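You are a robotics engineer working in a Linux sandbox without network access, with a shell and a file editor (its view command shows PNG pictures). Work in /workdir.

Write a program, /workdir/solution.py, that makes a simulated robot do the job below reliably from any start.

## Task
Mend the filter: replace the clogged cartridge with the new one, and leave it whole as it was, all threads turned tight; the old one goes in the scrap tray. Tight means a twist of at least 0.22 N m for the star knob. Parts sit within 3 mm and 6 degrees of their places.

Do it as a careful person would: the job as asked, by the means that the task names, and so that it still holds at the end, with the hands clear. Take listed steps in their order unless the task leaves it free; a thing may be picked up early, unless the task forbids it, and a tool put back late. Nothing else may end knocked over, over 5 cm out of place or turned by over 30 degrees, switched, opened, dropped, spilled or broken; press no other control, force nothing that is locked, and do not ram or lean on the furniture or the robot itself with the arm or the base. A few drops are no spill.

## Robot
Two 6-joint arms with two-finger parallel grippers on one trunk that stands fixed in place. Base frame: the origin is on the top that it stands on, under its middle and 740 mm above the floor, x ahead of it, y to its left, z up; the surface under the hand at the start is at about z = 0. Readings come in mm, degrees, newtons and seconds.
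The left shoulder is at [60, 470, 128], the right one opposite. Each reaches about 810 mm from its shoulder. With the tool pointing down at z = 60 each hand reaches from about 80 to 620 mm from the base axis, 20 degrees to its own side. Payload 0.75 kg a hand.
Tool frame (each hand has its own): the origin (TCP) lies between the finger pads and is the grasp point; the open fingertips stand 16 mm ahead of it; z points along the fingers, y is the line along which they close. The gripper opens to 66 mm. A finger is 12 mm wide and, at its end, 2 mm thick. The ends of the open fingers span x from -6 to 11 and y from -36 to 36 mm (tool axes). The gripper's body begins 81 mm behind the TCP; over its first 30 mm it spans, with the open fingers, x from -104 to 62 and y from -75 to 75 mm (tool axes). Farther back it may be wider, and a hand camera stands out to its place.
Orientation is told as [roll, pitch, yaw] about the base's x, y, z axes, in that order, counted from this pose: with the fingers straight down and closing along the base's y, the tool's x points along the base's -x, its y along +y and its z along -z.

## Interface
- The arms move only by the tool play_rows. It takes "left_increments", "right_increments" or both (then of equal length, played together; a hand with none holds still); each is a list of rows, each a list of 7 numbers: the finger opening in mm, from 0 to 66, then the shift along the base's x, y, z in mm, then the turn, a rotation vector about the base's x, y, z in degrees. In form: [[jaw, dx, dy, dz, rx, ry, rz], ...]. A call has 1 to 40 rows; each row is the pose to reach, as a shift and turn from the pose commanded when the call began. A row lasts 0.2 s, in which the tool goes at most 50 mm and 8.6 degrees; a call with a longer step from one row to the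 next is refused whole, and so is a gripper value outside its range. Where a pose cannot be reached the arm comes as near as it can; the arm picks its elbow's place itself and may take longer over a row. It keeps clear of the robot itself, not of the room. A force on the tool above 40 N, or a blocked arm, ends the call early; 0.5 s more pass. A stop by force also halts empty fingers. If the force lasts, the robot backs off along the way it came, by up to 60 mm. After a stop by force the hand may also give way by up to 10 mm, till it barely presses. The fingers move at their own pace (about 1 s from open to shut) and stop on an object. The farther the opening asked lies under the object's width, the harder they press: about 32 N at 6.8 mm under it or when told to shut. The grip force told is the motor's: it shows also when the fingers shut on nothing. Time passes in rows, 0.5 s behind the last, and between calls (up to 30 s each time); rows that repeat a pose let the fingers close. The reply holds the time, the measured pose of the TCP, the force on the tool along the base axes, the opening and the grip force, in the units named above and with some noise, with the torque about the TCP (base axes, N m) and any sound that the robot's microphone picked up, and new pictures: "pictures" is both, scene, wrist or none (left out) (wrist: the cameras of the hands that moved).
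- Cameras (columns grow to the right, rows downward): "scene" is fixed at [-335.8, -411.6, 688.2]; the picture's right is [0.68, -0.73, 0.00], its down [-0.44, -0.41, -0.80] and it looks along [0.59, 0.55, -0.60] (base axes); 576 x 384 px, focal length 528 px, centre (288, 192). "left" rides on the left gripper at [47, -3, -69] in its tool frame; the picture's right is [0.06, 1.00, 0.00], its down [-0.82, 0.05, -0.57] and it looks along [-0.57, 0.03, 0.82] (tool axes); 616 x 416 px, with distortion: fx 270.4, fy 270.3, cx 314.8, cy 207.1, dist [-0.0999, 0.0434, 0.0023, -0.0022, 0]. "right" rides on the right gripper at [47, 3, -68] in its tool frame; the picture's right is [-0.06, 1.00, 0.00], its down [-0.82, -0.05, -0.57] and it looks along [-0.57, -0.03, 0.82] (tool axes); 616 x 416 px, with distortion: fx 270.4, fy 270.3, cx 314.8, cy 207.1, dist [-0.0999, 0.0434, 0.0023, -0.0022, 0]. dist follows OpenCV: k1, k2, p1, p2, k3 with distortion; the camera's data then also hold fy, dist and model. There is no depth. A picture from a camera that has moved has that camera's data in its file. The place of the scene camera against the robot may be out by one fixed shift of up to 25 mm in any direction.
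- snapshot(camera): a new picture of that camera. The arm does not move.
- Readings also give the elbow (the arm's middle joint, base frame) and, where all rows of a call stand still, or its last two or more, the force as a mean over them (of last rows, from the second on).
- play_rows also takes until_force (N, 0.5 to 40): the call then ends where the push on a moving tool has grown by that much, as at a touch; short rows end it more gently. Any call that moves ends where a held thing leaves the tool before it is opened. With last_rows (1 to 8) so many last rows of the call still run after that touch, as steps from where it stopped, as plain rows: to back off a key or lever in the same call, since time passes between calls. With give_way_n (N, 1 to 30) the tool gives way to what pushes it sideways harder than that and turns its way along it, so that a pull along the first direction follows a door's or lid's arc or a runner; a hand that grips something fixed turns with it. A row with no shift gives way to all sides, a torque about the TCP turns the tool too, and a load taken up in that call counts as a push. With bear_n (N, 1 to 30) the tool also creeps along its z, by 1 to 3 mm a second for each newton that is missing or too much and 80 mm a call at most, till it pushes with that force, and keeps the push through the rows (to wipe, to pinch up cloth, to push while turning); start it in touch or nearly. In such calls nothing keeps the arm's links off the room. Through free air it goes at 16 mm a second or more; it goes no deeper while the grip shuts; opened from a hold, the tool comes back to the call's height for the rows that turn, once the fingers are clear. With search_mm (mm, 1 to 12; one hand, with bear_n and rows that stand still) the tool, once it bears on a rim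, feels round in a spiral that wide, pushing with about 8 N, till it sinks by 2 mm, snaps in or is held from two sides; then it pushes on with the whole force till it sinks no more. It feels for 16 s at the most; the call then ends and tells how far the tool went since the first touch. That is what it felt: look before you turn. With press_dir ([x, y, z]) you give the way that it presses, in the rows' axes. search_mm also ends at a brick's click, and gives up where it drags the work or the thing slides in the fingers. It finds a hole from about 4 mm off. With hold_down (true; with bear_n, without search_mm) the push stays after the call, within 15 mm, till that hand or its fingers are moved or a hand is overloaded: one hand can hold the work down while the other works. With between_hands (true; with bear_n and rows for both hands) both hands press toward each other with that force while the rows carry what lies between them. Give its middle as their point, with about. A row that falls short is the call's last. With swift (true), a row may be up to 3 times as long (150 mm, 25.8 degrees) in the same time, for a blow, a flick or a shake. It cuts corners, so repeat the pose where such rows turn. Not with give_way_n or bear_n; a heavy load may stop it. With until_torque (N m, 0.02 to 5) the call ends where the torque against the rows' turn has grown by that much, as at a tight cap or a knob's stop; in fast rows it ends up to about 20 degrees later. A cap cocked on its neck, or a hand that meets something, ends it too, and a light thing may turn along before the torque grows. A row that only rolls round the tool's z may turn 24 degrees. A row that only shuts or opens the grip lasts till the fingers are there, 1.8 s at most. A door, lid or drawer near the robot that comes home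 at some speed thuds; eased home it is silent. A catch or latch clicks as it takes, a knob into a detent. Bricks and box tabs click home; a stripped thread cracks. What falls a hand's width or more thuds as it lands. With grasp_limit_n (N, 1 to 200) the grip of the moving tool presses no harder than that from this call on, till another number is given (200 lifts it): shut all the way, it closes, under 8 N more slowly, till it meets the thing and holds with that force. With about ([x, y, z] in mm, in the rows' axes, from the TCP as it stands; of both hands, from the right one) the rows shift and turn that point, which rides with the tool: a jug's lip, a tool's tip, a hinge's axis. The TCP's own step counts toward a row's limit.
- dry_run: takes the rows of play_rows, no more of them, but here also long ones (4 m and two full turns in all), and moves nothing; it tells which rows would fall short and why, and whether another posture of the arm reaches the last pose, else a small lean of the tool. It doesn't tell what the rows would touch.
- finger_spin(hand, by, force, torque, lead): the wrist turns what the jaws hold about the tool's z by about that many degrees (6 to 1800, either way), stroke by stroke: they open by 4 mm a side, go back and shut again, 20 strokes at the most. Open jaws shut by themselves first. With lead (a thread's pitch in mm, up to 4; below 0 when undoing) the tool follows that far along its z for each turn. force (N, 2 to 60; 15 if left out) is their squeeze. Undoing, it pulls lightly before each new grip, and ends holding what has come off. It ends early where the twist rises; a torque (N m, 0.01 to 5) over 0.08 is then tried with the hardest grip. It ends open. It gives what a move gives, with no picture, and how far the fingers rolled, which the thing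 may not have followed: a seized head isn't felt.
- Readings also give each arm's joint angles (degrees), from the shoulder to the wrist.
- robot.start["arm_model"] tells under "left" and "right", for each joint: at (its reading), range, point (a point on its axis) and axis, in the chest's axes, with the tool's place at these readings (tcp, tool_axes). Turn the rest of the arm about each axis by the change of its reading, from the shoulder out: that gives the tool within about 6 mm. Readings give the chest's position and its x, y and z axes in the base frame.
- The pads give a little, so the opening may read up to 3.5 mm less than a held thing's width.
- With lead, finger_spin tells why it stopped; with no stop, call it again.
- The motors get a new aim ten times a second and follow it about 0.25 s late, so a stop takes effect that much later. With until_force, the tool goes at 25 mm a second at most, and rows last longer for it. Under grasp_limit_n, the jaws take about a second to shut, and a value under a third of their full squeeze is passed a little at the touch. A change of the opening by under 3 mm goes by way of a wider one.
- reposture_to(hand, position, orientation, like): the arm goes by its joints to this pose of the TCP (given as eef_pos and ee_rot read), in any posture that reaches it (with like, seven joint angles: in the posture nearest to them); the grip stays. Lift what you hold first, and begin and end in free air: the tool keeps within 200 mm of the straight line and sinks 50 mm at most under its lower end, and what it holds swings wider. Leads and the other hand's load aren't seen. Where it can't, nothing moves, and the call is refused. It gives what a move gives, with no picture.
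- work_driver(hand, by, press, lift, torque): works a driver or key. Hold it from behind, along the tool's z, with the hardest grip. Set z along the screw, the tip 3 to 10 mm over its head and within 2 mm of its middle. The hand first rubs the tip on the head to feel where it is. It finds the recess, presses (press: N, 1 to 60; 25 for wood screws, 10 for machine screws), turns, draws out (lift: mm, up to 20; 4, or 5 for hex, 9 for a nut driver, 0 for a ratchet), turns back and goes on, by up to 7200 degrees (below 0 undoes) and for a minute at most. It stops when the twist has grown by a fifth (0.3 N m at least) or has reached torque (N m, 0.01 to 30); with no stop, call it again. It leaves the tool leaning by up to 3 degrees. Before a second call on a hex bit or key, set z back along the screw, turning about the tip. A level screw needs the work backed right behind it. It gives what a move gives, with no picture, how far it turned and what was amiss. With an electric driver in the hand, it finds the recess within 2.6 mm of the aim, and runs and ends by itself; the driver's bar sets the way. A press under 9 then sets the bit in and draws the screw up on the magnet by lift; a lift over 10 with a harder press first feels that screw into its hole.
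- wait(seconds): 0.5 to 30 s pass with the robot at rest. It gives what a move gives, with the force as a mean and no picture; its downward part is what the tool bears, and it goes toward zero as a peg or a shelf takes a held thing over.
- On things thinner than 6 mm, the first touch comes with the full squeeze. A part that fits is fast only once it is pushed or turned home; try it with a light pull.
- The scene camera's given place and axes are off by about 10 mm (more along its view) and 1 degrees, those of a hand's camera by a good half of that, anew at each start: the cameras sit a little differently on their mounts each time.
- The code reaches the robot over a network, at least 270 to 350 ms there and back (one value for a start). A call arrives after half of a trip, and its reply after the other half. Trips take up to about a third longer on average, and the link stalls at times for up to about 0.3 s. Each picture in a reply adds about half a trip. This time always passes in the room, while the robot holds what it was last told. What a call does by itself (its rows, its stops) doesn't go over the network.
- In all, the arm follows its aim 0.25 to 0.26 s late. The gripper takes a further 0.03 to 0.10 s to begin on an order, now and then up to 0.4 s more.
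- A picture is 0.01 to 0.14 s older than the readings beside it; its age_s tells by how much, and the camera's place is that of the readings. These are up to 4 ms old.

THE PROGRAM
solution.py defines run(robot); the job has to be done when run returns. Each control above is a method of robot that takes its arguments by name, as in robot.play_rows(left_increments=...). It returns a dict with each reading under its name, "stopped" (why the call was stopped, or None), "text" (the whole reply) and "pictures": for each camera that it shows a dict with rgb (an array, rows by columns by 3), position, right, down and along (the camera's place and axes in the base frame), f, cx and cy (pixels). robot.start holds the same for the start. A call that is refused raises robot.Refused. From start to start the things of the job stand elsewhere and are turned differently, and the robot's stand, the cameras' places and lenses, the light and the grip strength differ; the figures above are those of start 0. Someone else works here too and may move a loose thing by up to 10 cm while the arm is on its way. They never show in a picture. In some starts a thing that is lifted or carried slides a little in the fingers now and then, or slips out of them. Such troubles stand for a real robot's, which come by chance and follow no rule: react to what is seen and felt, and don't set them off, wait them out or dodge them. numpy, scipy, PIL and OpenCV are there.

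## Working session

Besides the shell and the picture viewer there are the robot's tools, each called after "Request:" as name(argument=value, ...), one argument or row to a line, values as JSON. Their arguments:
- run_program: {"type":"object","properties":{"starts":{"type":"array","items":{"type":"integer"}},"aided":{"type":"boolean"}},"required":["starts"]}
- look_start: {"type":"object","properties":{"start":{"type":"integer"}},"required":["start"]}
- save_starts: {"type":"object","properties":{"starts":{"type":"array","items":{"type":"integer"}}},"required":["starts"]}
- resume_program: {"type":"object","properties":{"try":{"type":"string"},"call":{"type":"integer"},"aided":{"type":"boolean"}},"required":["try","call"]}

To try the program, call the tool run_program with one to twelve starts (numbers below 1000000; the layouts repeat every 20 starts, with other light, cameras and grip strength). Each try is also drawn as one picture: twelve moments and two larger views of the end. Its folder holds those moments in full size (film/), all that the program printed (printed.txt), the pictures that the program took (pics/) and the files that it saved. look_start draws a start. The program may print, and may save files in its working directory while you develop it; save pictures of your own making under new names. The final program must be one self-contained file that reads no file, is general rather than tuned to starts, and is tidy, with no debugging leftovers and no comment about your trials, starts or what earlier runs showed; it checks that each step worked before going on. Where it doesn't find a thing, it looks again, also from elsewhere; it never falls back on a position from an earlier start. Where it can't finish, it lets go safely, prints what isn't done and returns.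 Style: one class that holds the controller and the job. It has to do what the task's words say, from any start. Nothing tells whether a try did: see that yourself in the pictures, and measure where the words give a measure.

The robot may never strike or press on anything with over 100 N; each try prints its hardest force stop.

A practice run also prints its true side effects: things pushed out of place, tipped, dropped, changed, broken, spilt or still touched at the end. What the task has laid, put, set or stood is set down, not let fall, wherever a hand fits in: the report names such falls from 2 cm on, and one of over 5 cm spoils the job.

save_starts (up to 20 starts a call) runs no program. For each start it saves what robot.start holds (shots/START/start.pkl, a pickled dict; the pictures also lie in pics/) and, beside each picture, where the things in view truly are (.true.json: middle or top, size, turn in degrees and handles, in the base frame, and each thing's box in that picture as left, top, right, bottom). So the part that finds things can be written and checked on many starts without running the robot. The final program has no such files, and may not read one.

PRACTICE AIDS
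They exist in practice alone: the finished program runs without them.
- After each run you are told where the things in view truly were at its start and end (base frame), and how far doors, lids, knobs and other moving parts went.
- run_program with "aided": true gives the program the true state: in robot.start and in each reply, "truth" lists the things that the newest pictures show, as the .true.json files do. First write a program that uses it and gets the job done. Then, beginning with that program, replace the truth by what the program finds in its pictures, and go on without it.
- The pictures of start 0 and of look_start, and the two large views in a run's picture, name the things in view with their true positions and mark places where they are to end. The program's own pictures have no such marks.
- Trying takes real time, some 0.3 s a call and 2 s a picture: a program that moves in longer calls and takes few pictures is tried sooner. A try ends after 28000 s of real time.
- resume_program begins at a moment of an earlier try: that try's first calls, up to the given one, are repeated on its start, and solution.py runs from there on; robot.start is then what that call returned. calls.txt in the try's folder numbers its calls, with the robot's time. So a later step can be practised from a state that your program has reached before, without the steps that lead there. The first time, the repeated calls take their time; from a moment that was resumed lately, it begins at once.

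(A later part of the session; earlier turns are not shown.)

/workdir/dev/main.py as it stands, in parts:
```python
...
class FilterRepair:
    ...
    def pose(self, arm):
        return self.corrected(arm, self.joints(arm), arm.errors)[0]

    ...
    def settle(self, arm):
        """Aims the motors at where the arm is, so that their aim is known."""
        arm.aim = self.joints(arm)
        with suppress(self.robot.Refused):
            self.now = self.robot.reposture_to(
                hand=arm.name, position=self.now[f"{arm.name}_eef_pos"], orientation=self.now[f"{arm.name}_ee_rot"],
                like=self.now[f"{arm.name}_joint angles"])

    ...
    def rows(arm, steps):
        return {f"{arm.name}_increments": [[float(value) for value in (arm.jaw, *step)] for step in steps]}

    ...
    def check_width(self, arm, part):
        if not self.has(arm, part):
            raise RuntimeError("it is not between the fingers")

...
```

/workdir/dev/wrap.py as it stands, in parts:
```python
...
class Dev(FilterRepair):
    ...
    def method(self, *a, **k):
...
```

```bash
cd /workdir; sed -n 800,1150p dev/main.py
```

```text
            off = bearing((inv(pose) @ place)[:, 0])
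            pose = pose @ spin(off - part.symmetry * round(off / part.symmetry))
        return pose

    def look_again(self, arm, part):
        score, pose = self.search(self.hand_view(arm), part, self.where[part.name], 10)
        if score < FOUND or apart(pose, self.where[part.name]) > 8:
            raise RuntimeError("it is not where it was")
        self.where[part.name] = pose

    def approach(self, arm, part, roll, grasp):
        """Brings the open fingers down round the part."""
        arm.jaw = OPEN
        self.travel(arm, up(part.height - part.grip + FINGERTIP + 15) @ self.grip_pose(arm, part, roll) @ grasp)
        self.look_again(arm, part)
        goal = self.grip_pose(arm, part, roll) @ grasp
        self.align(arm, at_height(goal, self.pose(arm)[2, 3]), within=2)
        self.go(arm, goal, pace=8)

    def close_on(self, arm, part, roll, grasp):
        """Centres the open fingers on the part and shuts them."""
        self.look_again(arm, part)
        pose = self.grip_pose(arm, part, roll)
        self.align(arm, pose @ grasp, within=1.2)
        self.set_jaws(arm, 0)
        self.check_width(arm, part)
        arm.hold = inv(self.pose(arm)) @ pose

    def has(self, arm, part):
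        return -6 < self.now[f"{arm.name}_gripper_width"] - part.width < 3

    def check_width(self, arm, part):
        if not self.has(arm, part):
            raise RuntimeError("it is not between the fingers")

    def check_hold(self, arm):
        """Measures how the held part sits in the fingers, and gives its pose."""
        part, tool = arm.held, self.pose(arm)
        view, pivot = self.hand_view(arm), part.grip - PAD
        score, pose = self.fit(view, part, tool @ arm.hold, HELD, pivot=pivot)
        if score < 0.6:
            slides = [tool @ arm.hold @ frame((across, 0, pivot - down)) @ tip(angle) @ up(-pivot)
                      for across in (0, -5, 5) for down in (0, -5, 5, 10) for angle in (0, -12, 12, -25, 25)]
            other = self.best_fit(view, part, slides, HELD, pivot=pivot)
            if other[0] > score + 0.06:
                score, pose = other
        if score < FOUND:
            raise RuntimeError("it sits badly in the fingers")
        arm.hold = inv(tool) @ pose
        return pose

    def carrying(self, arm, place):
        """The tool's pose that has the held part upright at this place."""
        return self.upright(arm, place, inv(arm.hold)) @ inv(arm.hold)

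    def take(self, arm, part, roll, grasp):
        self.approach(arm, part, roll, grasp)
        self.close_on(arm, part, roll, grasp)
        arm.held = part

    def take_upright(self, arm, part):
        """Takes a standing part in the grasp in which it goes over the rod, if there is room for that."""
        grasp = self.grasp_for(arm, part)
        for roll in ROLLS:
            if self.has_way(arm, self.grip_pose(arm, part, roll) @ grasp, part):
                self.take(arm, part, roll, grasp)
                return True
        return False

    def set_right(self, arm, part):
        """Brings a part that lies awkwardly to a free place, tipped toward upright or turned ready for that."""
        ways = []
        for (rank, lean), side, flip, roll in product(enumerate(part.leans), (0, 15, -15), (0, 180),
                                                      (0,) if part.symmetry == 360 else (0, 90, -90, 150, -150)):
            grasp = leaning(part, lean, side) @ spin(flip)
            lack = np.clip(50 - self.room(part, self.grip_pose(arm, part, roll), grasp), 0, 100)
            ways.append((rank * 30 + abs(side) + lack * (1 + abs(lean) / 40), lean, roll, grasp))
        for _, lean, roll, grasp in sorted(ways, key=lambda way: way[0]):
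            if self.has_way(arm, self.grip_pose(arm, part, roll) @ grasp, part):
                break
        else:
            raise LookupError(f"the {part.name} lies where the {arm.name} hand cannot take it")
        self.take(arm, part, roll, grasp)
        self.lift(arm)
        if 0 < part.turn <= lean + 58:
            grasps = up(part.stand) @ tip(part.turn) @ up(PAD - part.grip) @ grasp, grasp
        else:
            grasps = grasp, leaning(part, part.leans[0])
        spot = self.free_spot(arm, *grasps)
        self.carry(arm, spot)
        for each in (grasp, grasps[0]):
            self.go(arm, up(LOW) @ spot @ each)
        self.lower(arm, spot @ grasps[0], 25)
        self.where[part.name] = spot
        self.let_go(arm, part)

    def pick_up(self, arm, part):
        """Takes the part from the filter or from the table, and lifts it clear."""
        if not (self.near_filter(part) and self.in_filter(arm, part)):
            for _ in range(7):
                shape, _ = self.find(arm, part)
                if shape is part and self.take_upright(arm, part):
                    break
                self.set_right(arm, shape)
        elif part is KNOB:
            self.unscrew(arm)
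        else:
            self.take_upright(arm, part)
        if not arm.held:
            raise LookupError(f"the {arm.name} hand gets no hold of the {part.name}")
        self.lift(arm)
        self.check_hold(arm)

    def headroom(self, part, place):
        """The height at which the part clears what stands round this place."""
        if apart(place, self.where[BOWL.name]) < 140 or self.clutter.query(place[:2, 3])[0] < 95:
            return CLEAR
        return max([LOW] + [tall.height + 20 for tall in (NEW, COVER)
                            if tall.name != part.name and apart(place, self.where[tall.name]) < 110])

    def lift(self, arm):
        pose = self.pose(arm) @ arm.hold
        height = max(pose[2, 3], self.headroom(arm.held, pose))
        self.go(arm, at_height(pose, height) @ inv(arm.hold), pace=8 if height >= CLEAR else 15)

    def carry(self, arm, place):
        """Takes the held part to above a place, in an arch as low as the things on the way allow."""
        start = self.pose(arm) @ arm.hold
        way = np.linspace(start[:3, 3], place[:3, 3], 40)
        heights = [self.headroom(arm.held, frame(point)) for point in way]
        way[:, 2] = np.minimum(np.maximum.accumulate(heights), np.maximum.accumulate(heights[::-1])[::-1])
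        for height, (*stretch,) in groupby(way, lambda point: point[2]):
            for point in (stretch[0], stretch[-1]):
                goal = self.carrying(arm, frame(point))
                if height == CLEAR and self.easy(arm, up(10) @ goal):
                    goal = up(10) @ goal
                if norm((goal - self.pose(arm))[:3, 3]) > 4:
                    self.go(arm, goal)

    def lower(self, arm, goal, height):
        """Lowers the tool in steps from so far above the goal till the held part bears; gives how high that is."""
        for offset in np.r_[np.arange(2, height, 7)[::-1], -3, -6, -9]:
            self.go(arm, up(offset) @ goal, pace=5)
            short = self.pose(arm)[2, 3] - goal[2, 3] - offset
            if short > 4 or offset < 0 and (short > 2 or self.now[f"{arm.name}_contact_force"][2] > 7):
                break
        return offset + short

    def set_down(self, arm, place, above):
        """Lowers the held part till it stands at this place, lets go and draws back."""
        self.go(arm, self.carrying(arm, up(above) @ place), pace=10)
        part, height = arm.held, (self.check_hold(arm) - place)[2, 3]
        if abs(self.lower(arm, self.carrying(arm, place), height)) > 5 and abs((self.check_hold(arm) - place)[2, 3]) > 5:
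            raise RuntimeError("it does not come down where it should")
        self.where[part.name] = place
        self.let_go(arm, part)

    def let_go(self, arm, part):
        self.ease(arm)
        arm.held = None
        self.set_jaws(arm, min(OPEN, part.width + 20))
        self.go(arm, up(40) @ self.pose(arm), pace=12)
        self.set_jaws(arm, OPEN)

    def slip_over_rod(self, arm):
        """Touches the rod with the held part, each time where its hole is then likeliest, till it goes on."""
        part, rod = arm.held, self.where[BOWL.name]
        offsets = grid(49, 0.25)
        odds = (1 + norm(offsets, axis=1) ** 2) ** -2
        for _ in range(10):
            likeliest = offsets[ndimage.gaussian_filter(odds.reshape(49, 49), 2.5).argmax()]
            goal = self.carrying(arm, frame(likeliest) @ rod @ up(part.catch + 5))
            self.go(arm, goal, pace=8)
            self.align(arm, goal, within=0.5)
            self.go(arm, up(-11) @ goal, pace=5)
            foot = (self.check_hold(arm) - rod)[:3, 3]
            if foot[2] < part.catch - 3.3:
                if norm(foot[:2]) > 5:
                    break
                return frame((*foot[:2] / 2, 0)) @ rod
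            odds *= 1 - 0.85 * np.exp(-(norm((offsets - foot)[:, :2], axis=1) / part.play) ** 2)
        raise RuntimeError("it does not go over the rod")

    # ---------------------------------------------------------------- the knob's thread

    def regrip(self, arm, turned):
        self.set_jaws(arm, KNOB.width + 18)
        self.roll(arm, -turned)

    def knob_rise(self):
        """How far the knob, as last seen, stands above its seat."""
        return (self.where[KNOB.name] - self.where[BOWL.name])[2, 3] - KNOB.seat

    def twist(self, arm):
        return self.now[f"{arm.name}_wrist_torque"][2]

    def unscrew(self, arm):
        """Turns the knob off its thread and ends holding it."""
        self.approach(arm, KNOB, -STROKE / 2, leaning(KNOB, 0))
        strokes_at_top = 0
        for _ in range(18):
            self.close_on(arm, KNOB, -STROKE / 2, leaning(KNOB, 0))
            self.roll(arm, STROKE)
            strokes_at_top += self.knob_rise() > THREAD - 1.8
            if strokes_at_top >= 2:
                start = self.pose(arm)
                self.go(arm, up(5) @ start, pace=3)
                if (self.pose(arm) - start)[2, 3] > 2 and self.now[f"{arm.name}_contact_force"][2] > -10:
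                    arm.held = KNOB
                    return
                self.ease(arm)
            self.regrip(arm, STROKE)
        raise RuntimeError("it does not come off its thread")

    def tighten(self, arm):
        """Runs the knob down its thread, the last of the way in short steps, till it is tight."""
        self.approach(arm, KNOB, STROKE / 2, leaning(KNOB, 0))
        for _ in range(18):
            self.close_on(arm, KNOB, STROKE / 2, leaning(KNOB, 0))
            self.go(arm, up(-2) @ self.pose(arm))
            step = STROKE if self.knob_rise() > 1.8 else 12
            for _ in range(STROKE // step):
                self.roll(arm, -step, until_torque=TIGHT)
                if self.twist(arm) > TIGHT:
                    self.now = self.robot.wait(seconds=1)
                if self.twist(arm) > TIGHT:
                    self.let_go(arm, KNOB)
                    return
            self.regrip(arm, -STROKE)
        raise RuntimeError("it does not get tight")

    # ---------------------------------------------------------------- the job

    def park(self, arm, part):
        self.pick_up(arm, part)
        spot = self.free_spot(arm)
        self.carry(arm, spot)
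        self.set_down(arm, spot, above=24)

    def scrap(self, arm, part):
        self.find(arm, TRAY)
        tray = self.where[TRAY.name]
        self.pick_up(arm, part)
        self.carry(arm, tray)
        self.set_down(arm, at_height(level(tray), TRAY.floor), above=44)
        self.find(arm, part)
        self.find(arm, TRAY)
        if np.any(np.abs((inv(self.where[TRAY.name]) @ self.where[part.name])[:2, 3]) > [70, 55]):
            raise RuntimeError("it is not in the tray")

    def install(self, arm, part):
        if not self.in_filter(arm, part):
            self.pick_up(arm, part)
            self.carry(arm, self.where[BOWL.name])
            self.check_hold(arm)
            if self.locate_rod(self.hand_view(arm, past_load=True), part.over) < FOUND / 3:
                raise RuntimeError("the filter is not where it was")
            self.set_down(arm, self.slip_over_rod(arm) @ up(part.seat + THREAD * (part is KNOB)), above=12 * (part is not KNOB))
            if not self.in_filter(arm, part):
                raise RuntimeError("it does not sit in its place")
        if part is KNOB:
            self.tighten(arm)
            if not self.in_filter(arm, KNOB) or self.knob_rise() > 2:
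                self.pick_up(arm, KNOB)
                raise RuntimeError("it jams before it is down")

    def recover(self, arm):
        """Gets the hand empty and up, putting down whatever it still holds."""
        part, arm.held = arm.held, None
        self.ease(arm)
        if part:
            self.where[part.name] = self.pose(arm)
            if self.has(arm, part):
                arm.held = part
                self.lift(arm)
                spot = self.where[part.name] = self.free_spot(arm)
                self.carry(arm, spot)
                self.lower(arm, self.carrying(arm, spot), LOW)
                self.let_go(arm, part)
        self.set_jaws(arm, OPEN)
        pose = self.pose(arm)
        if pose[2, 3] < 205:
            self.go(arm, up(40) @ pose, pace=12)
        self.go(arm, self.overhead(arm, pose, max(self.pose(arm)[2, 3], 205)), pace=15)
        self.settle(arm)

    def persist(self, step, arm, part):
        """Tries a step till it works, with the other arm if this one cannot get at the part."""
        other, = (each for each in self.arms if each is not arm)
        changes = 0
        for attempt in range(12):
            try:
                if attempt:
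                    self.recover(arm)
                self.rest(other)
                return step(arm, part)
            except (RuntimeError, self.robot.Refused) as trouble:
                print(f"{part.name}: {trouble}")
                if len(self.knocks) > 3:
                    break
            except LookupError:
                arm, other, changes = other, arm, changes + 1
                if changes > 2:
                    raise
        raise LookupError(f"the {part.name} went wrong time and again")

    def survey(self):
        """Finds the things and calibrates the arms; gives the arm by the new cartridge, then the other."""
        views = [self.scene_view()]
        for arm in self.arms:
            self.settle(arm)
            self.rest(arm)
            self.calibrate_mount(arm)
        views.append(self.scene_view())
        for thing in (self.stacked([COVER, KNOB]), NEW):
            self.where[thing.name] = best(self.search(view, thing, frame((200, 0, 0)), 400 if thing is NEW else 240)
                                          for view in views)[1]
        seen = self.where[BOWL.name]
        fitter, helper = sorted(self.arms, key=lambda arm: apart(arm.base, self.where[NEW.name]))
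        for arm, tour, thing in ((helper, TOUR[:3], TRAY), (fitter, TOUR, NEW)):
            self.calibrate(arm, tour)
            self.scene_shift = (self.where[BOWL.name] - seen)[:3, 3]
            self.find(arm, thing)
            self.map_clutter(arm)
        self.where.update({part.name: self.where[BOWL.name] for part in (OLD, COVER, KNOB)})
        return fitter, helper

    def run(self):
        to_do = ["take off the knob", "take off the cover", "put the clogged cartridge in the tray",
                 "fit the new cartridge", "refit the cover", "tighten the knob"]
        try:
            fitter, helper = self.survey()
            for step, arm, part in ((self.park, fitter, KNOB), (self.park, fitter, COVER), (self.scrap, helper, OLD),
                                    (self.install, fitter, NEW), (self.install, fitter, COVER),
                                    (self.install, fitter, KNOB)):
                self.persist(step, arm, part)
                print("Done:", to_do.pop(0))
        except (RuntimeError, LookupError, self.robot.Refused) as trouble:
            print(f"Stopped: {trouble}. Not done: {', '.join(to_do)}.")
        for arm in self.arms:
            try:
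                self.recover(arm)
                self.rest(arm)
            except (RuntimeError, LookupError, self.robot.Refused) as trouble:
                print(f"The {arm.name} hand is not clear: {trouble}.")


def run(robot):
    FilterRepair(robot).run()
```

```bash
cd /workdir; sed -n 120,200p dev/wrap.py; cat dev/drop3.py; cat dev/show.sh; cat dev/ed.py; grep -h "stopped=" runs/025_start6*/out.txt | sed 's/#[0-9]*//' | sort | uniq -c | sort -rn | head -20
```

```text
    if traceback.extract_stack(limit=2)[0].name != "search":
        self.last_score = r[0]
        Dev.fits.append(("best_fit", view.meta, (thing, guesses, *a), k, r, self.robot.truth))
    return r


Dev.fit, Dev.best_fit = logged_fit, logged_best
LEAVES = "search check_hold locate_rod learn_errors go align roll set_jaws ease free_spot nudge has_way".split()
ENTER = "survey calibrate map_clutter find in_filter approach pick_up set_down let_go slip_over_rod unscrew tighten park scrap install recover persist set_right take lower".split()
for name_ in LEAVES + ENTER:
    if hasattr(FilterRepair, name_):
        traced(name_, name_ not in LEAVES)


def run(robot):
    tap = Tap(robot)
    try:
        Dev(tap).run()
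    except Exception:
        traceback.print_exc(file=OUTF)
        print(traceback.format_exc()[-900:])
    finally:
        OUTF.flush()
        print("clock", tap.clock, "calls", len(tap.log), "cpu", round(time.process_time()))
        pickle.dump(dict(log=tap.log, fits=Dev.fits, states=Dev.states), open("dev.pkl", "wb"))


def play(self, arm, aims):
    if not hasattr(self, "rng"):
        self.rng = np.random.default_rng(int(self.robot.start["pictures"]["scene"]["rgb"].sum()))
        self.due = self.rng.uniform(80, 900)
        self.drops = 0
    if arm.held and self.drops < 3 and not arm.held.turn and any(f.name == "carry" for f in traceback.extract_stack()):
        pts = np.array([self.chain(arm, a)[0][:3, 3] for a in [arm.aim, *aims]])
        run = np.cumsum(norm(np.diff(pts, axis=0), axis=1))
        if run[-1] > self.due:
            k = min(int(np.searchsorted(run, self.due)), 36)
            aims = (list(aims) + [aims[-1]] * 4)[:k + 4]
            rows = self.rows(arm, self.steps(arm, aims))
            for r in rows[arm.name + "_increments"][k:]:
                r[0] = arm.held.width + 8
            self.now = self.robot.play_rows(**rows)
            arm.aim = aims[-1]
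            self.due = self.rng.uniform(300, 1300)
            self.drops += 1
            print("DROP", arm.held.name, self.pose(arm)[:3, 3].round())
            self.set_jaws(arm, OPEN)
        self.due -= run[-1]
    FilterRepair.play(self, arm, aims)


Dev.play = play
Dev.tighten = lambda self, arm: None
_inst = Dev.install
def install(self, arm, part):
    if part is KNOB:
        self.knob_rise = lambda: 0
    _inst(self, arm, part)
Dev.install = install
# show.sh run start from to [exclude-pattern]
f=$(ls -d /workdir/runs/$(printf %03d $1)_start$2)/out.txt
sed 's/  */ /g; s/\[ /[/g; s/ \]/]/g; s/t\[-\?0\. -\?0\.\]//g; s/^# /#/' $f | awk -v a=$3 -v b=$4 '{n=substr($1,2)+0; if($1 ~ /^#/) c=n; if(c>=a && c<=b) print}' | grep -Ev "${5:-XXXX}" | cut -c1-230
def sub(*pairs,path='/workdir/dev/main.py'):
    s=open(path).read()
    for a,b in zip(pairs[::2],pairs[1::2]):
        assert s.count(a)==1,(s.count(a),a)
        s=s.replace(a,b)
    open(path,'w').write(s)
def method(name,text,path='/workdir/dev/main.py'):
    import re
    s=open(path).read()
    m=re.search(r'(    @staticmethod\n)?    def %s\(.*?\n(?=\n    (def |@|# ---)|\n\n\S|\Z)'%name,s,re.S); assert m,name
    open(path,'w').write(s[:m.start()]+text.lstrip('\n')+s[m.end()+(0 if text else 1):])
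```

```bash
cd /workdir; ls runs | tail -30; grep -h "stopped=" runs/02[0-6]_start*/out.txt | sed 's/#[0-9]*//; s/[0-9.]\+/N/g' | sort | uniq -c | sort -rn | head -20 | cut -c1-300
```

```text
024_start3
024_start4
024_start5
024_start6
024_start7
024_start8
025_start56
025_start57
025_start58
025_start59
025_start60
025_start61
025_start62
025_start63
025_start65
025_start66
025_start67
025_start68
026_start10
026_start11
026_start12
026_start13
026_start14
026_start15
026_start16
026_start17
026_start18
026_start19
026_start20
026_start9
     20    !!  stopped=None heard=thud
     11    !!  stopped=stopped in row N (right hand): the force on the tool passed its limit at N N (the readings are from after the stop); the commanded pose is now the measured one heard=None
      7    !!  stopped=stopped in row N (left hand): the held thing left the tool; the commanded pose is now the measured one heard=None
      3    !!  stopped=stopped in row N (right hand): the held thing left the tool; the commanded pose is now the measured one heard=None
      1    !!  stopped=stopped in row N (right hand): the held thing left the tool; the commanded pose is now the measured one heard=thud, thud
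```

```bash
cd /workdir; grep -h "stopped=" runs/*/out.txt runs/*/printed.txt 2>/dev/null | sed 's/#[0-9]*//; s/[0-9.]\+/N/g' | sort | uniq -c | sort -rn | head -20 | cut -c1-300; grep -l -i "torque" runs/*/calls.txt | head -3; grep -h -i "torque" runs/*/printed.txt | grep -i stop | head -5 | cut -c1-300
```

```text
     34    !!  stopped=None heard=thud
     12    !!  stopped=stopped in row N (right hand): the force on the tool passed its limit at N N (the readings are from after the stop); the commanded pose is now the measured one heard=None
     11    !!  stopped=stopped in row N (left hand): the held thing left the tool; the commanded pose is now the measured one heard=None
      5    !!  stopped=stopped in row N (right hand): the held thing left the tool; the commanded pose is now the measured one heard=None
      4    !!  stopped=None heard=thud, thud
      2    !!  stopped=stopped in row N (right hand): the held thing left the tool; the commanded pose is now the measured one heard=thud
      1    !!  stopped=stopped in row N (right hand): the held thing left the tool; the commanded pose is now the measured one heard=thud, thud
      1    !!  stopped=stopped in row N (left hand): the held thing left the tool; the commanded pose is now the measured one heard=thud
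dict_keys(['stopped', 'text', 'clock', 'left_eef_pos', 'left_ee_rot', 'left_contact_force', 'left_wrist_torque', 'left_gripper_width', 'left_gripper_force', 'left_joint angles', 'left_elbow', 'right_eef_pos', 'right_ee_rot', 'right_contact_force', 'right_wrist_torque', 'right_gripper_width', 'right_
```

```bash
cd /workdir; cat dev/main.py dev/wrap.py dev/drop3.py > solution.py; cd /tmp; python -c "
import sys; sys.path.insert(0,'/workdir'); sys.dont_write_bytecode=True; import solution"
```

```text
(no output)
```

```bash
cd /workdir/dev; python - <<'E'
from ed import *
method('send','''
    def send(self, arm, steps, aim, **options):
        """Plays rows; only a stop that the options ask for passes without an error."""
        reply = self.now = self.robot.play_rows(**self.rows(arm, steps), **options)
        arm.aim = aim
        stop = reply["stopped"] or ""
        if stop or "out of reach" in reply["text"]:
            self.settle(arm)
            knocked = "force on the tool" in stop
            if knocked:
                self.knocks.append(self.pose(arm))
            if knocked or not (stop and options):
                raise RuntimeError(f"the {arm.name} arm was stopped: {stop or 'out of reach'}")
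        if arm.held:
            self.check_width(arm, arm.held)
''')
E
cd /workdir; cat dev/main.py dev/wrap.py dev/drop3.py > solution.py; cd /tmp; python -c "
import sys; sys.path.insert(0,'/workdir'); sys.dont_write_bytecode=True; import solution"
```

```text
(no output)
```

Request:
run_program(
  starts=[10,17,18,19,11,12,21,22,23,24],
  aided=true,
)

```text
start 10: the program ran to its end; ended at 1238 s after 461 calls; force stops 0; side effects: none; picture: runs/027_start10/film.png
truly, at the start (base frame, mm): new cartridge middle [40.0, -190.0, 45.0], turned -106.0 degrees; filter cover middle [240.0, -50.0, 110.0], turned -90.0 degrees; star knob middle [240.0, -50.0, 157.0], turned -90.0 degrees; filter scrap top [236.0, 202.0, 4.0], turned -125.0 degrees; oil filter bowl middle [240.0, -50.0, 78.0], turned -90.0 degrees; oil filter leaflet middle [523.0, -164.0, 133.0], turned -103.0 degrees; scrap tray middle [236.0, 202.0, 18.0], turned -125.0 degrees
truly, at the end (base frame, mm): new cartridge middle [40.0, -190.0, 45.0], turned -106.0 degrees; filter cover middle [269.0, -456.0, 33.0], turned -154.0 degrees; star knob middle [334.0, -526.0, 15.0], turned -162.0 degrees; clogged cartridge middle [238.0, 110.0, 80.0], turned -104.0 degrees; filter scrap top [236.0, 202.0, 4.0], turned -125.0 degrees; scrap tray middle [236.0, 202.0, 18.0], turned -125.0 degrees; oil filter leaflet middle [523.0, -164.0, 133.0], turned -103.0 degrees
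DROP knob [ 284. -249.  204.]
knob: it is not between the fingers
Done: take off the knob
Done: take off the cover
DROP clogged cartridge [242. 189. 135.]
clogged cartridge: it is not between the fingers
Stopped: the clogged cartridge is not to be found. Not done: put the clogged cartridge in the tray, fit the new cartridge, refit the cover, tighten the knob.
clock 1237.9 calls 462 cpu 316

start 17: the program ran to its end; ended at 1601 s after 660 calls; force stops 0; side effects: none; picture: runs/027_start17/film.png
truly, at the start (base frame, mm): new cartridge middle [104.0, -237.0, 45.0], turned 164.0 degrees; filter cover middle [190.0, 0.0, 110.0], turned -90.0 degrees; star knob middle [190.0, 0.0, 157.0], turned -90.0 degrees; filter scrap top [261.0, 259.0, 4.0], turned -87.0 degrees; oil filter bowl middle [190.0, 0.0, 78.0], turned -90.0 degrees; oil filter leaflet middle [473.0, -7.0, 133.0], turned -89.0 degrees; scrap tray middle [261.0, 259.0, 18.0], turned -87.0 degrees
truly, at the end (base frame, mm): new cartridge middle [104.0, -237.0, 45.0], turned 164.0 degrees; filter cover middle [286.0, 409.0, 33.0], turned 76.0 degrees; star knob middle [332.0, -539.0, 15.0], turned -44.0 degrees; clogged cartridge middle [358.0, 469.0, 26.0], turned -175.0 degrees; filter scrap top [261.0, 259.0, 4.0], turned -87.0 degrees; scrap tray middle [261.0, 259.0, 18.0], turned -87.0 degrees
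DROP knob [ 289. -354.   77.]
knob: it is not between the fingers
Done: take off the knob
Done: take off the cover
DROP clogged cartridge [254. 261. 134.]
clogged cartridge: it is not between the fingers
Stopped: the left hand gets no hold of the clogged cartridge. Not done: put the clogged cartridge in the tray, fit the new cartridge, refit the cover, tighten the knob.
clock 1600.6 calls 661 cpu 145

start 18: the program ran to its end; ended at 901 s after 354 calls; force stops 0; side effects: filter old was dropped, not set down; picture: runs/027_start18/film.png
truly, at the start (base frame, mm): new cartridge middle [159.0, -213.0, 45.0], turned 78.0 degrees; filter cover middle [190.0, 0.0, 110.0], turned -90.0 degrees; star knob middle [190.0, 0.0, 157.0], turned -90.0 degrees; filter scrap top [198.0, 252.0, 4.0], turned -102.0 degrees; oil filter leaflet middle [472.0, -32.0, 133.0], turned -107.0 degrees; oil filter bowl middle [190.0, 0.0, 78.0], turned -90.0 degrees; scrap tray middle [198.0, 252.0, 18.0], turned -102.0 degrees
truly, at the end (base frame, mm): new cartridge middle [159.0, -213.0, 45.0], turned 78.0 degrees; filter cover middle [334.0, 389.0, 33.0], turned -107.0 degrees; star knob middle [337.0, -535.0, 15.0], turned 18.0 degrees; clogged cartridge middle [252.0, -184.0, 45.0], turned -42.0 degrees; filter scrap top [198.0, 252.0, 4.0], turned -102.0 degrees; scrap tray middle [198.0, 252.0, 18.0], turned -102.0 degrees
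DROP knob [ 338. -520.   78.]
knob: it is not between the fingers
Done: take off the knob
Done: take off the cover
clogged cartridge: the right hand cannot reach [187. 141. 168.]
DROP clogged cartridge [ 281. -253.  258.]
clogged cartridge: it is not between the fingers
Stopped: the clogged cartridge lies where the left hand cannot take it. Not done: put the clogged cartridge in the tray, fit the new cartridge, refit the cover, tighten the knob.
clock 901.1 calls 355 cpu 130

start 19: the program ran to its end; ended at 1717 s after 558 calls; force stops 0; side effects: none; picture: runs/027_start19/film.png
truly, at the start (base frame, mm): new cartridge middle [132.0, -247.0, 45.0], turned -131.0 degrees; filter cover middle [190.0, 0.0, 110.0], turned -90.0 degrees; star knob middle [190.0, 0.0, 157.0], turned -90.0 degrees; filter scrap top [240.0, 273.0, 4.0], turned -91.0 degrees; oil filter leaflet middle [440.0, -128.0, 133.0], turned -98.0 degrees; oil filter bowl middle [190.0, 0.0, 78.0], turned -90.0 degrees; scrap tray middle [240.0, 273.0, 18.0], turned -91.0 degrees
truly, at the end (base frame, mm): new cartridge middle [191.0, 0.0, 67.0], turned -128.0 degrees; filter cover middle [441.0, -408.0, 34.0], turned -97.0 degrees; star knob middle [340.0, -525.0, 15.0], turned 138.0 degrees; clogged cartridge middle [241.0, 271.0, 49.0], turned -4.0 degrees; filter scrap top [240.0, 273.0, 4.0], turned -91.0 degrees; scrap tray middle [240.0, 273.0, 18.0], turned -91.0 degrees; oil filter leaflet middle [467.0, -129.0, 133.0], turned -91.0 degrees
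DROP knob [ 296. -375.  206.]
knob: it is not between the fingers
knob: the right arm was stopped: out of reach
Done: take off the knob
Done: take off the cover
DROP clogged cartridge [228. 252. 135.]
clogged cartridge: it is not between the fingers
Done: put the clogged cartridge in the tray
Done: fit the new cartridge
DROP cover [ 250. -167.  241.]
cover: it is not between the fingers
Stopped: the cover lies where the right hand cannot take it. Not done: refit the cover, tighten the knob.
clock 1717.2 calls 558 cpu 649

start 11: the program ran to its end; ended at 1313 s after 444 calls; force stops 0; side effects: none; picture: runs/027_start11/film.png
truly, at the start (base frame, mm): new cartridge middle [266.0, -264.0, 45.0], turned -136.0 degrees; filter cover middle [190.0, 0.0, 110.0], turned -90.0 degrees; star knob middle [190.0, 0.0, 157.0], turned -90.0 degrees; filter scrap top [275.0, 281.0, 4.0], turned -120.0 degrees; oil filter leaflet middle [472.0, -90.0, 133.0], turned -83.0 degrees; oil filter bowl middle [190.0, 0.0, 78.0], turned -90.0 degrees; scrap tray middle [275.0, 281.0, 18.0], turned -120.0 degrees
truly, at the end (base frame, mm): new cartridge middle [190.0, 1.0, 67.0], turned -66.0 degrees; filter cover middle [260.0, 214.0, 50.0], turned -140.0 degrees; star knob middle [334.0, -537.0, 15.0], turned -103.0 degrees; clogged cartridge middle [219.0, 161.0, 49.0], turned 45.0 degrees; filter scrap top [229.0, 215.0, 4.0], turned -115.0 degrees; scrap tray middle [229.0, 215.0, 18.0], turned -115.0 degrees
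DROP knob [ 287. -351.  136.]
knob: it is not between the fingers
Done: take off the knob
Done: take off the cover
Done: put the clogged cartridge in the tray
DROP new cartridge [190. -17. 258.]
new cartridge: it is not between the fingers
Done: fit the new cartridge
DROP cover [230. 137. 113.]
cover: it is not between the fingers
Stopped: the cover is not to be found. Not done: refit the cover, tighten the knob.
clock 1313.0 calls 445 cpu 384

start 12: the program ran to its end; ended at 582 s after 216 calls; force stops 0; side effects: none; picture: runs/027_start12/film.png
truly, at the start (base frame, mm): new cartridge middle [215.0, 212.0, 45.0], turned -91.0 degrees; filter cover middle [160.0, 50.0, 110.0], turned 90.0 degrees; star knob middle [160.0, 50.0, 157.0], turned 90.0 degrees; filter scrap top [129.0, -209.0, 4.0], turned 100.0 degrees; oil filter bowl middle [160.0, 50.0, 78.0], turned 90.0 degrees; scrap tray middle [129.0, -209.0, 18.0], turned 100.0 degrees
truly, at the end (base frame, mm): new cartridge middle [215.0, 212.0, 45.0], turned -91.0 degrees; filter cover middle [144.0, 44.0, 110.0], turned 95.0 degrees; star knob middle [179.0, 110.0, 31.0], turned -122.0 degrees; filter scrap top [129.0, -209.0, 4.0], turned 100.0 degrees; scrap tray middle [129.0, -209.0, 18.0], turned 100.0 degrees
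DROP knob [197. 168. 202.]
knob: it is not between the fingers
knob: it is not where it was
knob: it is not where it was
Stopped: the knob lies where the left hand cannot take it. Not done: take off the knob, take off the cover, put the clogged cartridge in the tray, fit the new cartridge, refit the cover, tighten the knob.
clock 581.5 calls 217 cpu 143

start 21: the program ran to its end; ended at 870 s after 386 calls; force stops 0; side effects: filter new on the floor; picture: runs/027_start21/film.png
truly, at the start (base frame, mm): new cartridge middle [153.0, -256.0, 45.0], turned 37.0 degrees; filter cover middle [240.0, -50.0, 110.0], turned -90.0 degrees; star knob middle [240.0, -50.0, 157.0], turned -90.0 degrees; filter scrap top [162.0, 208.0, 4.0], turned -54.0 degrees; oil filter leaflet middle [503.0, -165.0, 133.0], turned -92.0 degrees; oil filter bowl middle [240.0, -50.0, 78.0], turned -90.0 degrees; scrap tray middle [162.0, 208.0, 18.0], turned -54.0 degrees
truly, at the end (base frame, mm): new cartridge middle [-646.0, -280.0, -713.0], turned 155.0 degrees; filter cover middle [274.0, -290.0, 33.0], turned -122.0 degrees; star knob middle [330.0, -529.0, 15.0], turned -42.0 degrees; clogged cartridge middle [162.0, 206.0, 49.0], turned -84.0 degrees; filter scrap top [162.0, 208.0, 4.0], turned -54.0 degrees; scrap tray middle [162.0, 208.0, 18.0], turned -54.0 degrees; oil filter leaflet middle [503.0, -165.0, 133.0], turned -92.0 degrees
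DROP knob [ 318. -416.   97.]
knob: it is not between the fingers
Done: take off the knob
Done: take off the cover
Done: put the clogged cartridge in the tray
DROP new cartridge [249. -50. 258.]
new cartridge: it is not between the fingers
new cartridge: it is not where it was
Stopped: the new cartridge lies where the right hand cannot take it. Not done: fit the new cartridge, refit the cover, tighten the knob.
clock 869.4 calls 387 cpu 156

start 22: the program ran to its end; ended at 1062 s after 453 calls; force stops 0; side effects: filter new is still touched; picture: runs/027_start22/film.png
truly, at the start (base frame, mm): new cartridge middle [105.0, -147.0, 45.0], turned -138.0 degrees; filter cover middle [240.0, -50.0, 110.0], turned -90.0 degrees; star knob middle [240.0, -50.0, 157.0], turned -90.0 degrees; filter scrap top [256.0, 181.0, 4.0], turned -85.0 degrees; oil filter bowl middle [240.0, -50.0, 78.0], turned -90.0 degrees; scrap tray middle [256.0, 181.0, 18.0], turned -85.0 degrees; oil filter leaflet middle [540.0, 45.0, 133.0], turned -87.0 degrees
truly, at the end (base frame, mm): new cartridge middle [479.0, -287.0, 200.0], turned 148.0 degrees; filter cover middle [270.0, -273.0, 33.0], turned -114.0 degrees; star knob middle [342.0, -523.0, 15.0], turned 19.0 degrees; clogged cartridge middle [256.0, 178.0, 49.0], turned -75.0 degrees; filter scrap top [256.0, 181.0, 4.0], turned -85.0 degrees; oil filter leaflet middle [540.0, 45.0, 133.0], turned -87.0 degrees; oil filter bowl middle [240.0, -50.0, 78.0], turned -90.0 degrees; scrap tray middle [256.0, 181.0, 18.0], turned -85.0 degrees
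DROP knob [ 312. -378.   76.]
knob: it is not between the fingers
Done: take off the knob
Done: take off the cover
Done: put the clogged cartridge in the tray
DROP new cartridge [ 134. -135.  259.]
new cartridge: it is not between the fingers
DROP new cartridge [ 277. -193.  165.]
new cartridge: it is not between the fingers
new cartridge: the right hand cannot reach [ 496. -278.  168.]
new cartridge: the right hand cannot reach [ 496. -278.  168.]
new cartridge: the right hand cannot reach [ 496. -278.  168.]
new cartridge: the right hand cannot reach [ 496. -278.  168.]
new cartridge: the right hand cannot reach [ 496. -277.  168.]
new cartridge: the right hand cannot reach [ 497. -277.  168.]
new cartridge: the right hand cannot reach [ 497. -278.  168.]
new cartridge: the right hand cannot reach [ 497. -278.  168.]
new cartridge: the right hand cannot reach [ 497. -278.  168.]
new cartridge: the right hand cannot reach [ 497. -277.  168.]
Stopped: the new cartridge went wrong time and again. Not done: fit the new cartridge, refit the cover, tighten the knob.
The right hand is not clear: the right hand cannot reach [ 497. -277.  168.].
clock 1062.0 calls 454 cpu 168

start 23: the program ran to its end; ended at 1825 s after 557 calls; force stops 0; side effects: none; picture: runs/027_start23/film.png
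truly, at the start (base frame, mm): new cartridge middle [213.0, -242.0, 45.0], turned -124.0 degrees; filter cover middle [190.0, 0.0, 110.0], turned -90.0 degrees; star knob middle [190.0, 0.0, 157.0], turned -90.0 degrees; filter scrap top [289.0, 230.0, 4.0], turned -88.0 degrees; scrap tray middle [289.0, 230.0, 18.0], turned -88.0 degrees; oil filter bowl middle [190.0, 0.0, 78.0], turned -90.0 degrees; oil filter leaflet middle [514.0, -86.0, 133.0], turned -92.0 degrees
truly, at the end (base frame, mm): new cartridge middle [190.0, 0.0, 67.0], turned -107.0 degrees; filter cover middle [298.0, 345.0, 34.0], turned 137.0 degrees; star knob middle [337.0, -532.0, 15.0], turned 78.0 degrees; clogged cartridge middle [284.0, 166.0, 31.0], turned 24.0 degrees; scrap tray middle [287.0, 193.0, 18.0], turned -92.0 degrees
DROP knob [ 303. -397.   77.]
knob: it is not between the fingers
Done: take off the knob
Done: take off the cover
DROP clogged cartridge [203.   6. 252.]
clogged cartridge: it is not between the fingers
Done: put the clogged cartridge in the tray
DROP new cartridge [ 204. -145.  131.]
new cartridge: it is not between the fingers
Done: fit the new cartridge
cover: it sits badly in the fingers
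cover: it is not where it was
cover: it is not where it was
cover: it is not where it was
Stopped: the cover is not to be found. Not done: refit the cover, tighten the knob.
clock 1825.2 calls 558 cpu 715

start 24: the program ran to its end; ended at 574 s after 283 calls; force stops 3, the hardest at 62 N; side effects: none; picture: runs/027_start24/film.png
truly, at the start (base frame, mm): new cartridge middle [169.0, 330.0, 45.0], turned -138.0 degrees; filter cover middle [160.0, 50.0, 110.0], turned 90.0 degrees; star knob middle [160.0, 50.0, 157.0], turned 90.0 degrees; oil filter bowl middle [160.0, 50.0, 78.0], turned 90.0 degrees
truly, at the end (base frame, mm): new cartridge middle [169.0, 330.0, 45.0], turned -138.0 degrees; filter cover middle [160.0, 50.0, 110.0], turned 90.0 degrees; star knob middle [206.0, 413.0, 15.0], turned 36.0 degrees; filter scrap top [55.0, -192.0, 4.0], turned 117.0 degrees
DROP knob [315. 484.  80.]
knob: it is not between the fingers
knob: the left arm was stopped: stopped in row 9 (left hand): the force on the tool passed its limit at 62 N (the readings are from after the stop); the commanded pose is now the measured one
knob: the left arm was stopped: stopped in row 10 (left hand): the force on the tool passed its limit at 47 N (the readings are from after the stop); the commanded pose is now the measured one
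knob: the left arm was stopped: stopped in row 9 (left hand): the force on the tool passed its limit at 54 N (the readings are from after the stop); the commanded pose is now the measured one
Stopped: the knob lies where the left hand cannot take it. Not done: take off the knob, take off the cover, put the clogged cartridge in the tray, fit the new cartridge, refit the cover, tighten the knob.
clock 573.5 calls 284 cpu 125
```

```bash
cd /workdir/dev; grep -n "persist\|RAISED\|has_way\|set_right" ../runs/027_start17/out.txt | sed 's/  */ /g' | cut -c1-200 | head -70
```

```text
58:# 47 117s persist(fn,right,knob)
149:# 116 269s set_jaws RAISED RuntimeError it is not between the fingers
150:# 116 269s go RAISED RuntimeError it is not between the fingers
151:# 116 269s park RAISED RuntimeError it is not between the fingers
168:# 125 286s set_right(right,knob)
169:# 126 286s has_way(right,[ 210.6 -256.2 24.3]t[-0. -0.]b-162,knob) -> True
204:# 149 344s set_right(right,knob)
205:# 150 344s has_way(right,[ 342.5 -505.9 23.9]t[ -4.7 -38. ]b-97,knob) -> True
240:# 176 412s has_way(right,[ 338.1 -532.2 25.8]t[-0. 0.]b169,knob) -> True
269:# 196 447s persist(fn,right,cover)
281:# 199 458s has_way(right,[185.6 7.1 141.5]t[-0. -0.]b-105,cover) -> False
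282:# 199 458s has_way(right,[185.6 7.1 141.5]t[ 0. -0.]b-80,cover) -> False
283:# 199 458s has_way(right,[185.6 7.1 141.5]t[-0. -0.]b-130,cover) -> False
284:# 199 458s has_way(right,[185.6 7.1 141.5]t[ 0. -0.]b-55,cover) -> False
285:# 199 458s has_way(right,[185.6 7.1 141.5]t[-0. -0.]b-155,cover) -> False
286:# 199 458s has_way(right,[185.6 7.1 141.5]t[ 0. -0.]b-30,cover) -> False
287:# 199 458s has_way(right,[185.6 7.1 141.5]t[-0. -0.]b-180,cover) -> False
288:# 199 458s has_way(right,[185.6 7.1 141.5]t[ 0. -0.]b-5,cover) -> False
289:# 199 458s has_way(right,[185.6 7.1 141.5]t[-0. 0.]b155,cover) -> False
290:# 199 458s pick_up RAISED LookupError the right hand gets no hold of the cover
291:# 199 458s park RAISED LookupError the right hand gets no hold of the cover
308:# 207 480s has_way(left,[190.1 6.1 141.6]t[-0. 0.]b106,cover) -> False
309:# 207 480s has_way(left,[190.1 6.1 141.6]t[-0. 0.]b131,cover) -> False
310:# 207 480s has_way(left,[190.1 6.1 141.6]t[0. 0.]b81,cover) -> False
311:# 207 480s has_way(left,[190.1 6.1 141.6]t[-0. 0.]b156,cover) -> False
312:# 207 480s has_way(left,[190.1 6.1 141.6]t[0. 0.]b56,cover) -> False
313:# 207 480s has_way(left,[190.1 6.1 141.6]t[-0. -0.]b-179,cover) -> False
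314:# 207 480s has_way(left,[190.1 6.1 141.6]t[0. 0.]b31,cover) -> False
315:# 207 480s has_way(left,[190.1 6.1 141.6]t[-0. -0.]b-154,cover) -> False
316:# 208 480s has_way(left,[190.1 6.1 141.6]t[0. 0.]b6,cover) -> True
350:# 233 541s persist(fn,left,clogged cartridge)
367:# 239 556s has_way(left,[190.1 6.1 106.6]t[-0. 0.]b106,clogged cartridge) -> False
368:# 239 556s has_way(left,[190.1 6.1 106.6]t[-0. 0.]b131,clogged cartridge) -> False
369:# 239 556s has_way(left,[190.1 6.1 106.6]t[0. 0.]b81,clogged cartridge) -> False
370:# 239 556s has_way(left,[190.1 6.1 106.6]t[-0. 0.]b156,clogged cartridge) -> False
371:# 239 556s has_way(left,[190.1 6.1 106.6]t[0. 0.]b56,clogged cartridge) -> False
372:# 240 556s has_way(left,[190.1 6.1 106.6]t[-0. -0.]b-179,clogged cartridge) -> True
389:# 254 597s set_jaws RAISED RuntimeError it is not between the fingers
390:# 254 597s go RAISED RuntimeError it is not between the fingers
391:# 254 597s scrap RAISED RuntimeError it is not between the fingers
411:# 266 619s set_right(left,clogged cartridge)
412:# 267 619s has_way(left,[249.3 281.6 37.3]t[-0. 0.]b94,clogged cartridge) -> True
446:# 291 681s set_right(left,clogged cartridge)
447:# 292 681s has_way(left,[342.4 501.7 31.3]t[-0. 0.]b109,clogged cartridge) -> True
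482:# 316 738s set_right(left,clogged cartridge)
483:# 317 738s has_way(left,[350.7 451.3 32.1]t[ 0. -0.]b-82,clogged cartridge) -> True
519:# 343 807s set_right(left,clogged cartridge)
520:# 344 807s has_way(left,[348.7 500. 32.2]t[-0. 0.]b93,clogged cartridge) -> True
558:# 372 877s set_right(left,clogged cartridge)
559:# 373 877s has_way(left,[341.9 500.6 32. ]t[-0. 0.]b96,clogged cartridge) -> True
591:# 395 930s set_right(left,clogged cartridge)
592:# 396 930s has_way(left,[346. 499.8 32.4]t[-0. 0.]b96,clogged cartridge) -> True
627:# 420 998s set_right(left,clogged cartridge)
628:# 421 998s has_way(left,[349. 449.5 31.8]t[ 0. -0.]b-84,clogged cartridge) -> True
658:# 443 1055s pick_up RAISED LookupError the left hand gets no hold of the clogged cartridge
659:# 443 1055s scrap RAISED LookupError the left hand gets no hold of the clogged cartridge
680:# 456 1086s set_right(right,clogged cartridge)
681:# 456 1086s has_way(right,[342.1 453.4 33. ]t[ 0. -0.]b-86,clogged cartridge) -> False
682:# 456 1086s has_way(right,[342.1 453.4 33. ]t[ 0. -0.]b94,clogged cartridge) -> False
683:# 456 1086s has_way(right,[344.1 453.6 32.8]t[14.8 1.1]b-86,clogged cartridge) -> False
684:# 456 1086s has_way(right,[344.1 453.6 32.8]t[14.8 1.1]b94,clogged cartridge) -> False
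685:# 456 1086s has_way(right,[340. 453.3 32.8]t[-14.8 -1.1]b-86,clogged cartridge) -> False
686:# 456 1086s has_way(right,[340. 453.3 32.8]t[-14.8 -1.1]b94,clogged cartridge) -> False
687:# 456 1086s has_way(right,[342.5 448.1 31. ]t[ 2.9 -38.2]b-86,clogged cartridge) -> False
688:# 456 1086s has_way(right,[342.5 448.1 31. ]t[ 2.9 -38.2]b94,clogged cartridge) -> False
689:# 456 1086s has_way(right,[342.3 450.7 32.5]t[ 1.5 -19.5]b-86,clogged cartridge) -> False
690:# 456 1086s has_way(right,[342.3 450.7 32.5]t[ 1.5 -19.5]b94,clogged cartridge) -> False
691:# 456 1086s has_way(right,[344. 448.2 30.8]t[ 13.9 -37.4]b-99,clogged cartridge) -> False
692:# 456 1086s has_way(right,[344. 448.2 30.8]t[ 13.9 -37.4]b81,clogged cartridge) -> False
693:# 456 1086s has_way(right,[340.9 448. 30.8]t[ -8.1 -39.1]b-72,clogged cartridge) -> False
```

```bash
cd /workdir/dev; cat raw.py | head -60; cat t20.py | head -60; cat ov.py | head -70
```

```text
from ov import *
ims=[];L=[]
for spec in sys.argv[1:]:
    run,st,ns=spec.split(':'); R=Run(int(run),st)
    for n in map(int,ns.split(',')):
        while not R.log[n][2]['pictures']: n+=1
        im=R.pic(n)['rgb']; ims.append(np.ascontiguousarray(im[::-1,::-1] if im.shape[0]==416 else im)); L.append(f'{st}#{n} '+' '.join(f'{f[2][0].name[:3]} {f[4][0]:.2f}' for f in R.at(n)))
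sheet(ims,'/tmp/a.png',3,L)
from ov import *
ims=[];L=[]
run=int(sys.argv[1])
for d in sorted(glob.glob(f'/workdir/runs/{run:03d}_start*')):
    st=d.split('start')[1]; R=Run(run,st); j=R.j
    if not R.states: continue
    im=np.full((350,640,3),255,np.uint8); P=lambda p:(np.array(p)[...,1::-1]*-.47+[320,330]).astype(np.int32)
    vars(j).update(R.states[0][1])
    for arm,c in zip(j.arms,((150,150,150),(120,190,120))):
        for p in P(arm.clutter.data): cv2.circle(im,tuple(p),2 if arm.side>0 else 1,c,-1)
    T={}
    for nm,k,o in R.log:
        for t in (o.get('truth') or []): T.setdefault(t['name'],t)
    for nm,k,o in R.log:
        if nm=='play_rows':
            for arm in j.arms:
                if f'{arm.name}_increments' in k:
                    j.now=o; p=j.pose(arm)
                    if p[2,3]<150 and len(sys.argv)>2: cv2.polylines(im,[P(moved(p,BODY))],True,(150,150,255),1)
    for nm,t in T.items():
        if 'centre' in t: cv2.polylines(im,[P(moved(frame(t['centre'])@spin(t['yaw']),np.insert(oblong(*t['size'][:2]),2,0,axis=1)))],True,(255,0,0),1)
    ims.append(im);L.append(st)
sheet(ims,'/tmp/a.png',3,L)
import sys,glob,pickle,importlib
from main import *
from util import sheet
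from PIL import Image
np.set_printoptions(precision=1,suppress=True,linewidth=200)
class Run:
    def __init__(s,run,st='*'):
        s.d=glob.glob(f'/workdir/runs/{run:03d}_start{st}')[0]; D=pickle.load(open(s.d+'/dev.pkl','rb'))
        s.log,s.fits,s.states=D['log'],D['fits'],D['states']
        s.j=FilterRepair(SimpleNamespace(start=s.log[0][2]))
    def pic(s,n):
        c,p=list(s.log[n][2]['pictures'].items())[0]; p=dict(p); p['rgb']=cv2.imdecode(p['rgb'],1); return p
    def view(s,meta):
        if isinstance(meta,int): meta=[f[1] for f in s.fits if f[1][0]==meta][-1]
        p=s.pic(meta[0]); v=s.j.view_of(p,*meta[1:]); v.rgb=p['rgb']; return v
    def at(s,n): return [f for f in s.fits if f[1][0]==n]
COL=[(255,255,0),(0,255,255),(0,255,0),(255,0,255),(255,128,0)]
def overlay(j,v,items,sc=1,crop=None,gamma=0.8):
    im=(255*(v.rgb/255.)**gamma).astype(np.uint8); im[v.clear==0]=im[v.clear==0]*0.7+np.array([0,0,70])
    im=cv2.resize(im,None,fx=sc,fy=sc,interpolation=cv2.INTER_CUBIC)
    for th,pose in items:
        _,looks,px,_=j.expect(v,th,pose)
        for l,u in zip(looks,px): cv2.circle(im,tuple(np.round(((u+.5)*sc-.5)*16).astype(int)),int(12*sc**.5),COL[l],-1,cv2.LINE_AA,4)
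    if crop: im=im[crop[1]*sc:crop[3]*sc,crop[0]*sc:crop[2]*sc]
    return np.ascontiguousarray(im[::-1,::-1] if v.rgb.shape[0]==416 else im)
if __name__=='__main__':
    ims=[];L=[]; import os; os.system('rm -f /tmp/a.png')
    for spec in sys.argv[1:]:
        run,st,ns=spec.split(':'); R=Run(int(run),st)
        for n in map(int,ns.split(',')):
            while not R.log[n][2]['pictures']: n+=1
            F=R.at(n)
            if F: ims.append(overlay(R.j,R.view(n),[(f[2][0],f[4][1]) for f in F])); L.append(f'{st}#{n} '+' '.join(f'{f[2][0].name[:5]} {f[4][0]:.2f}' for f in F))
            else:
                im=R.pic(n)['rgb']; ims.append(np.ascontiguousarray(im[::-1,::-1] if im.shape[0]==416 else im)); L.append(f'{st}#{n}')
    sheet(ims,'/tmp/a.png',min(len(ims),2 if len(ims)==4 else 3),L)
```

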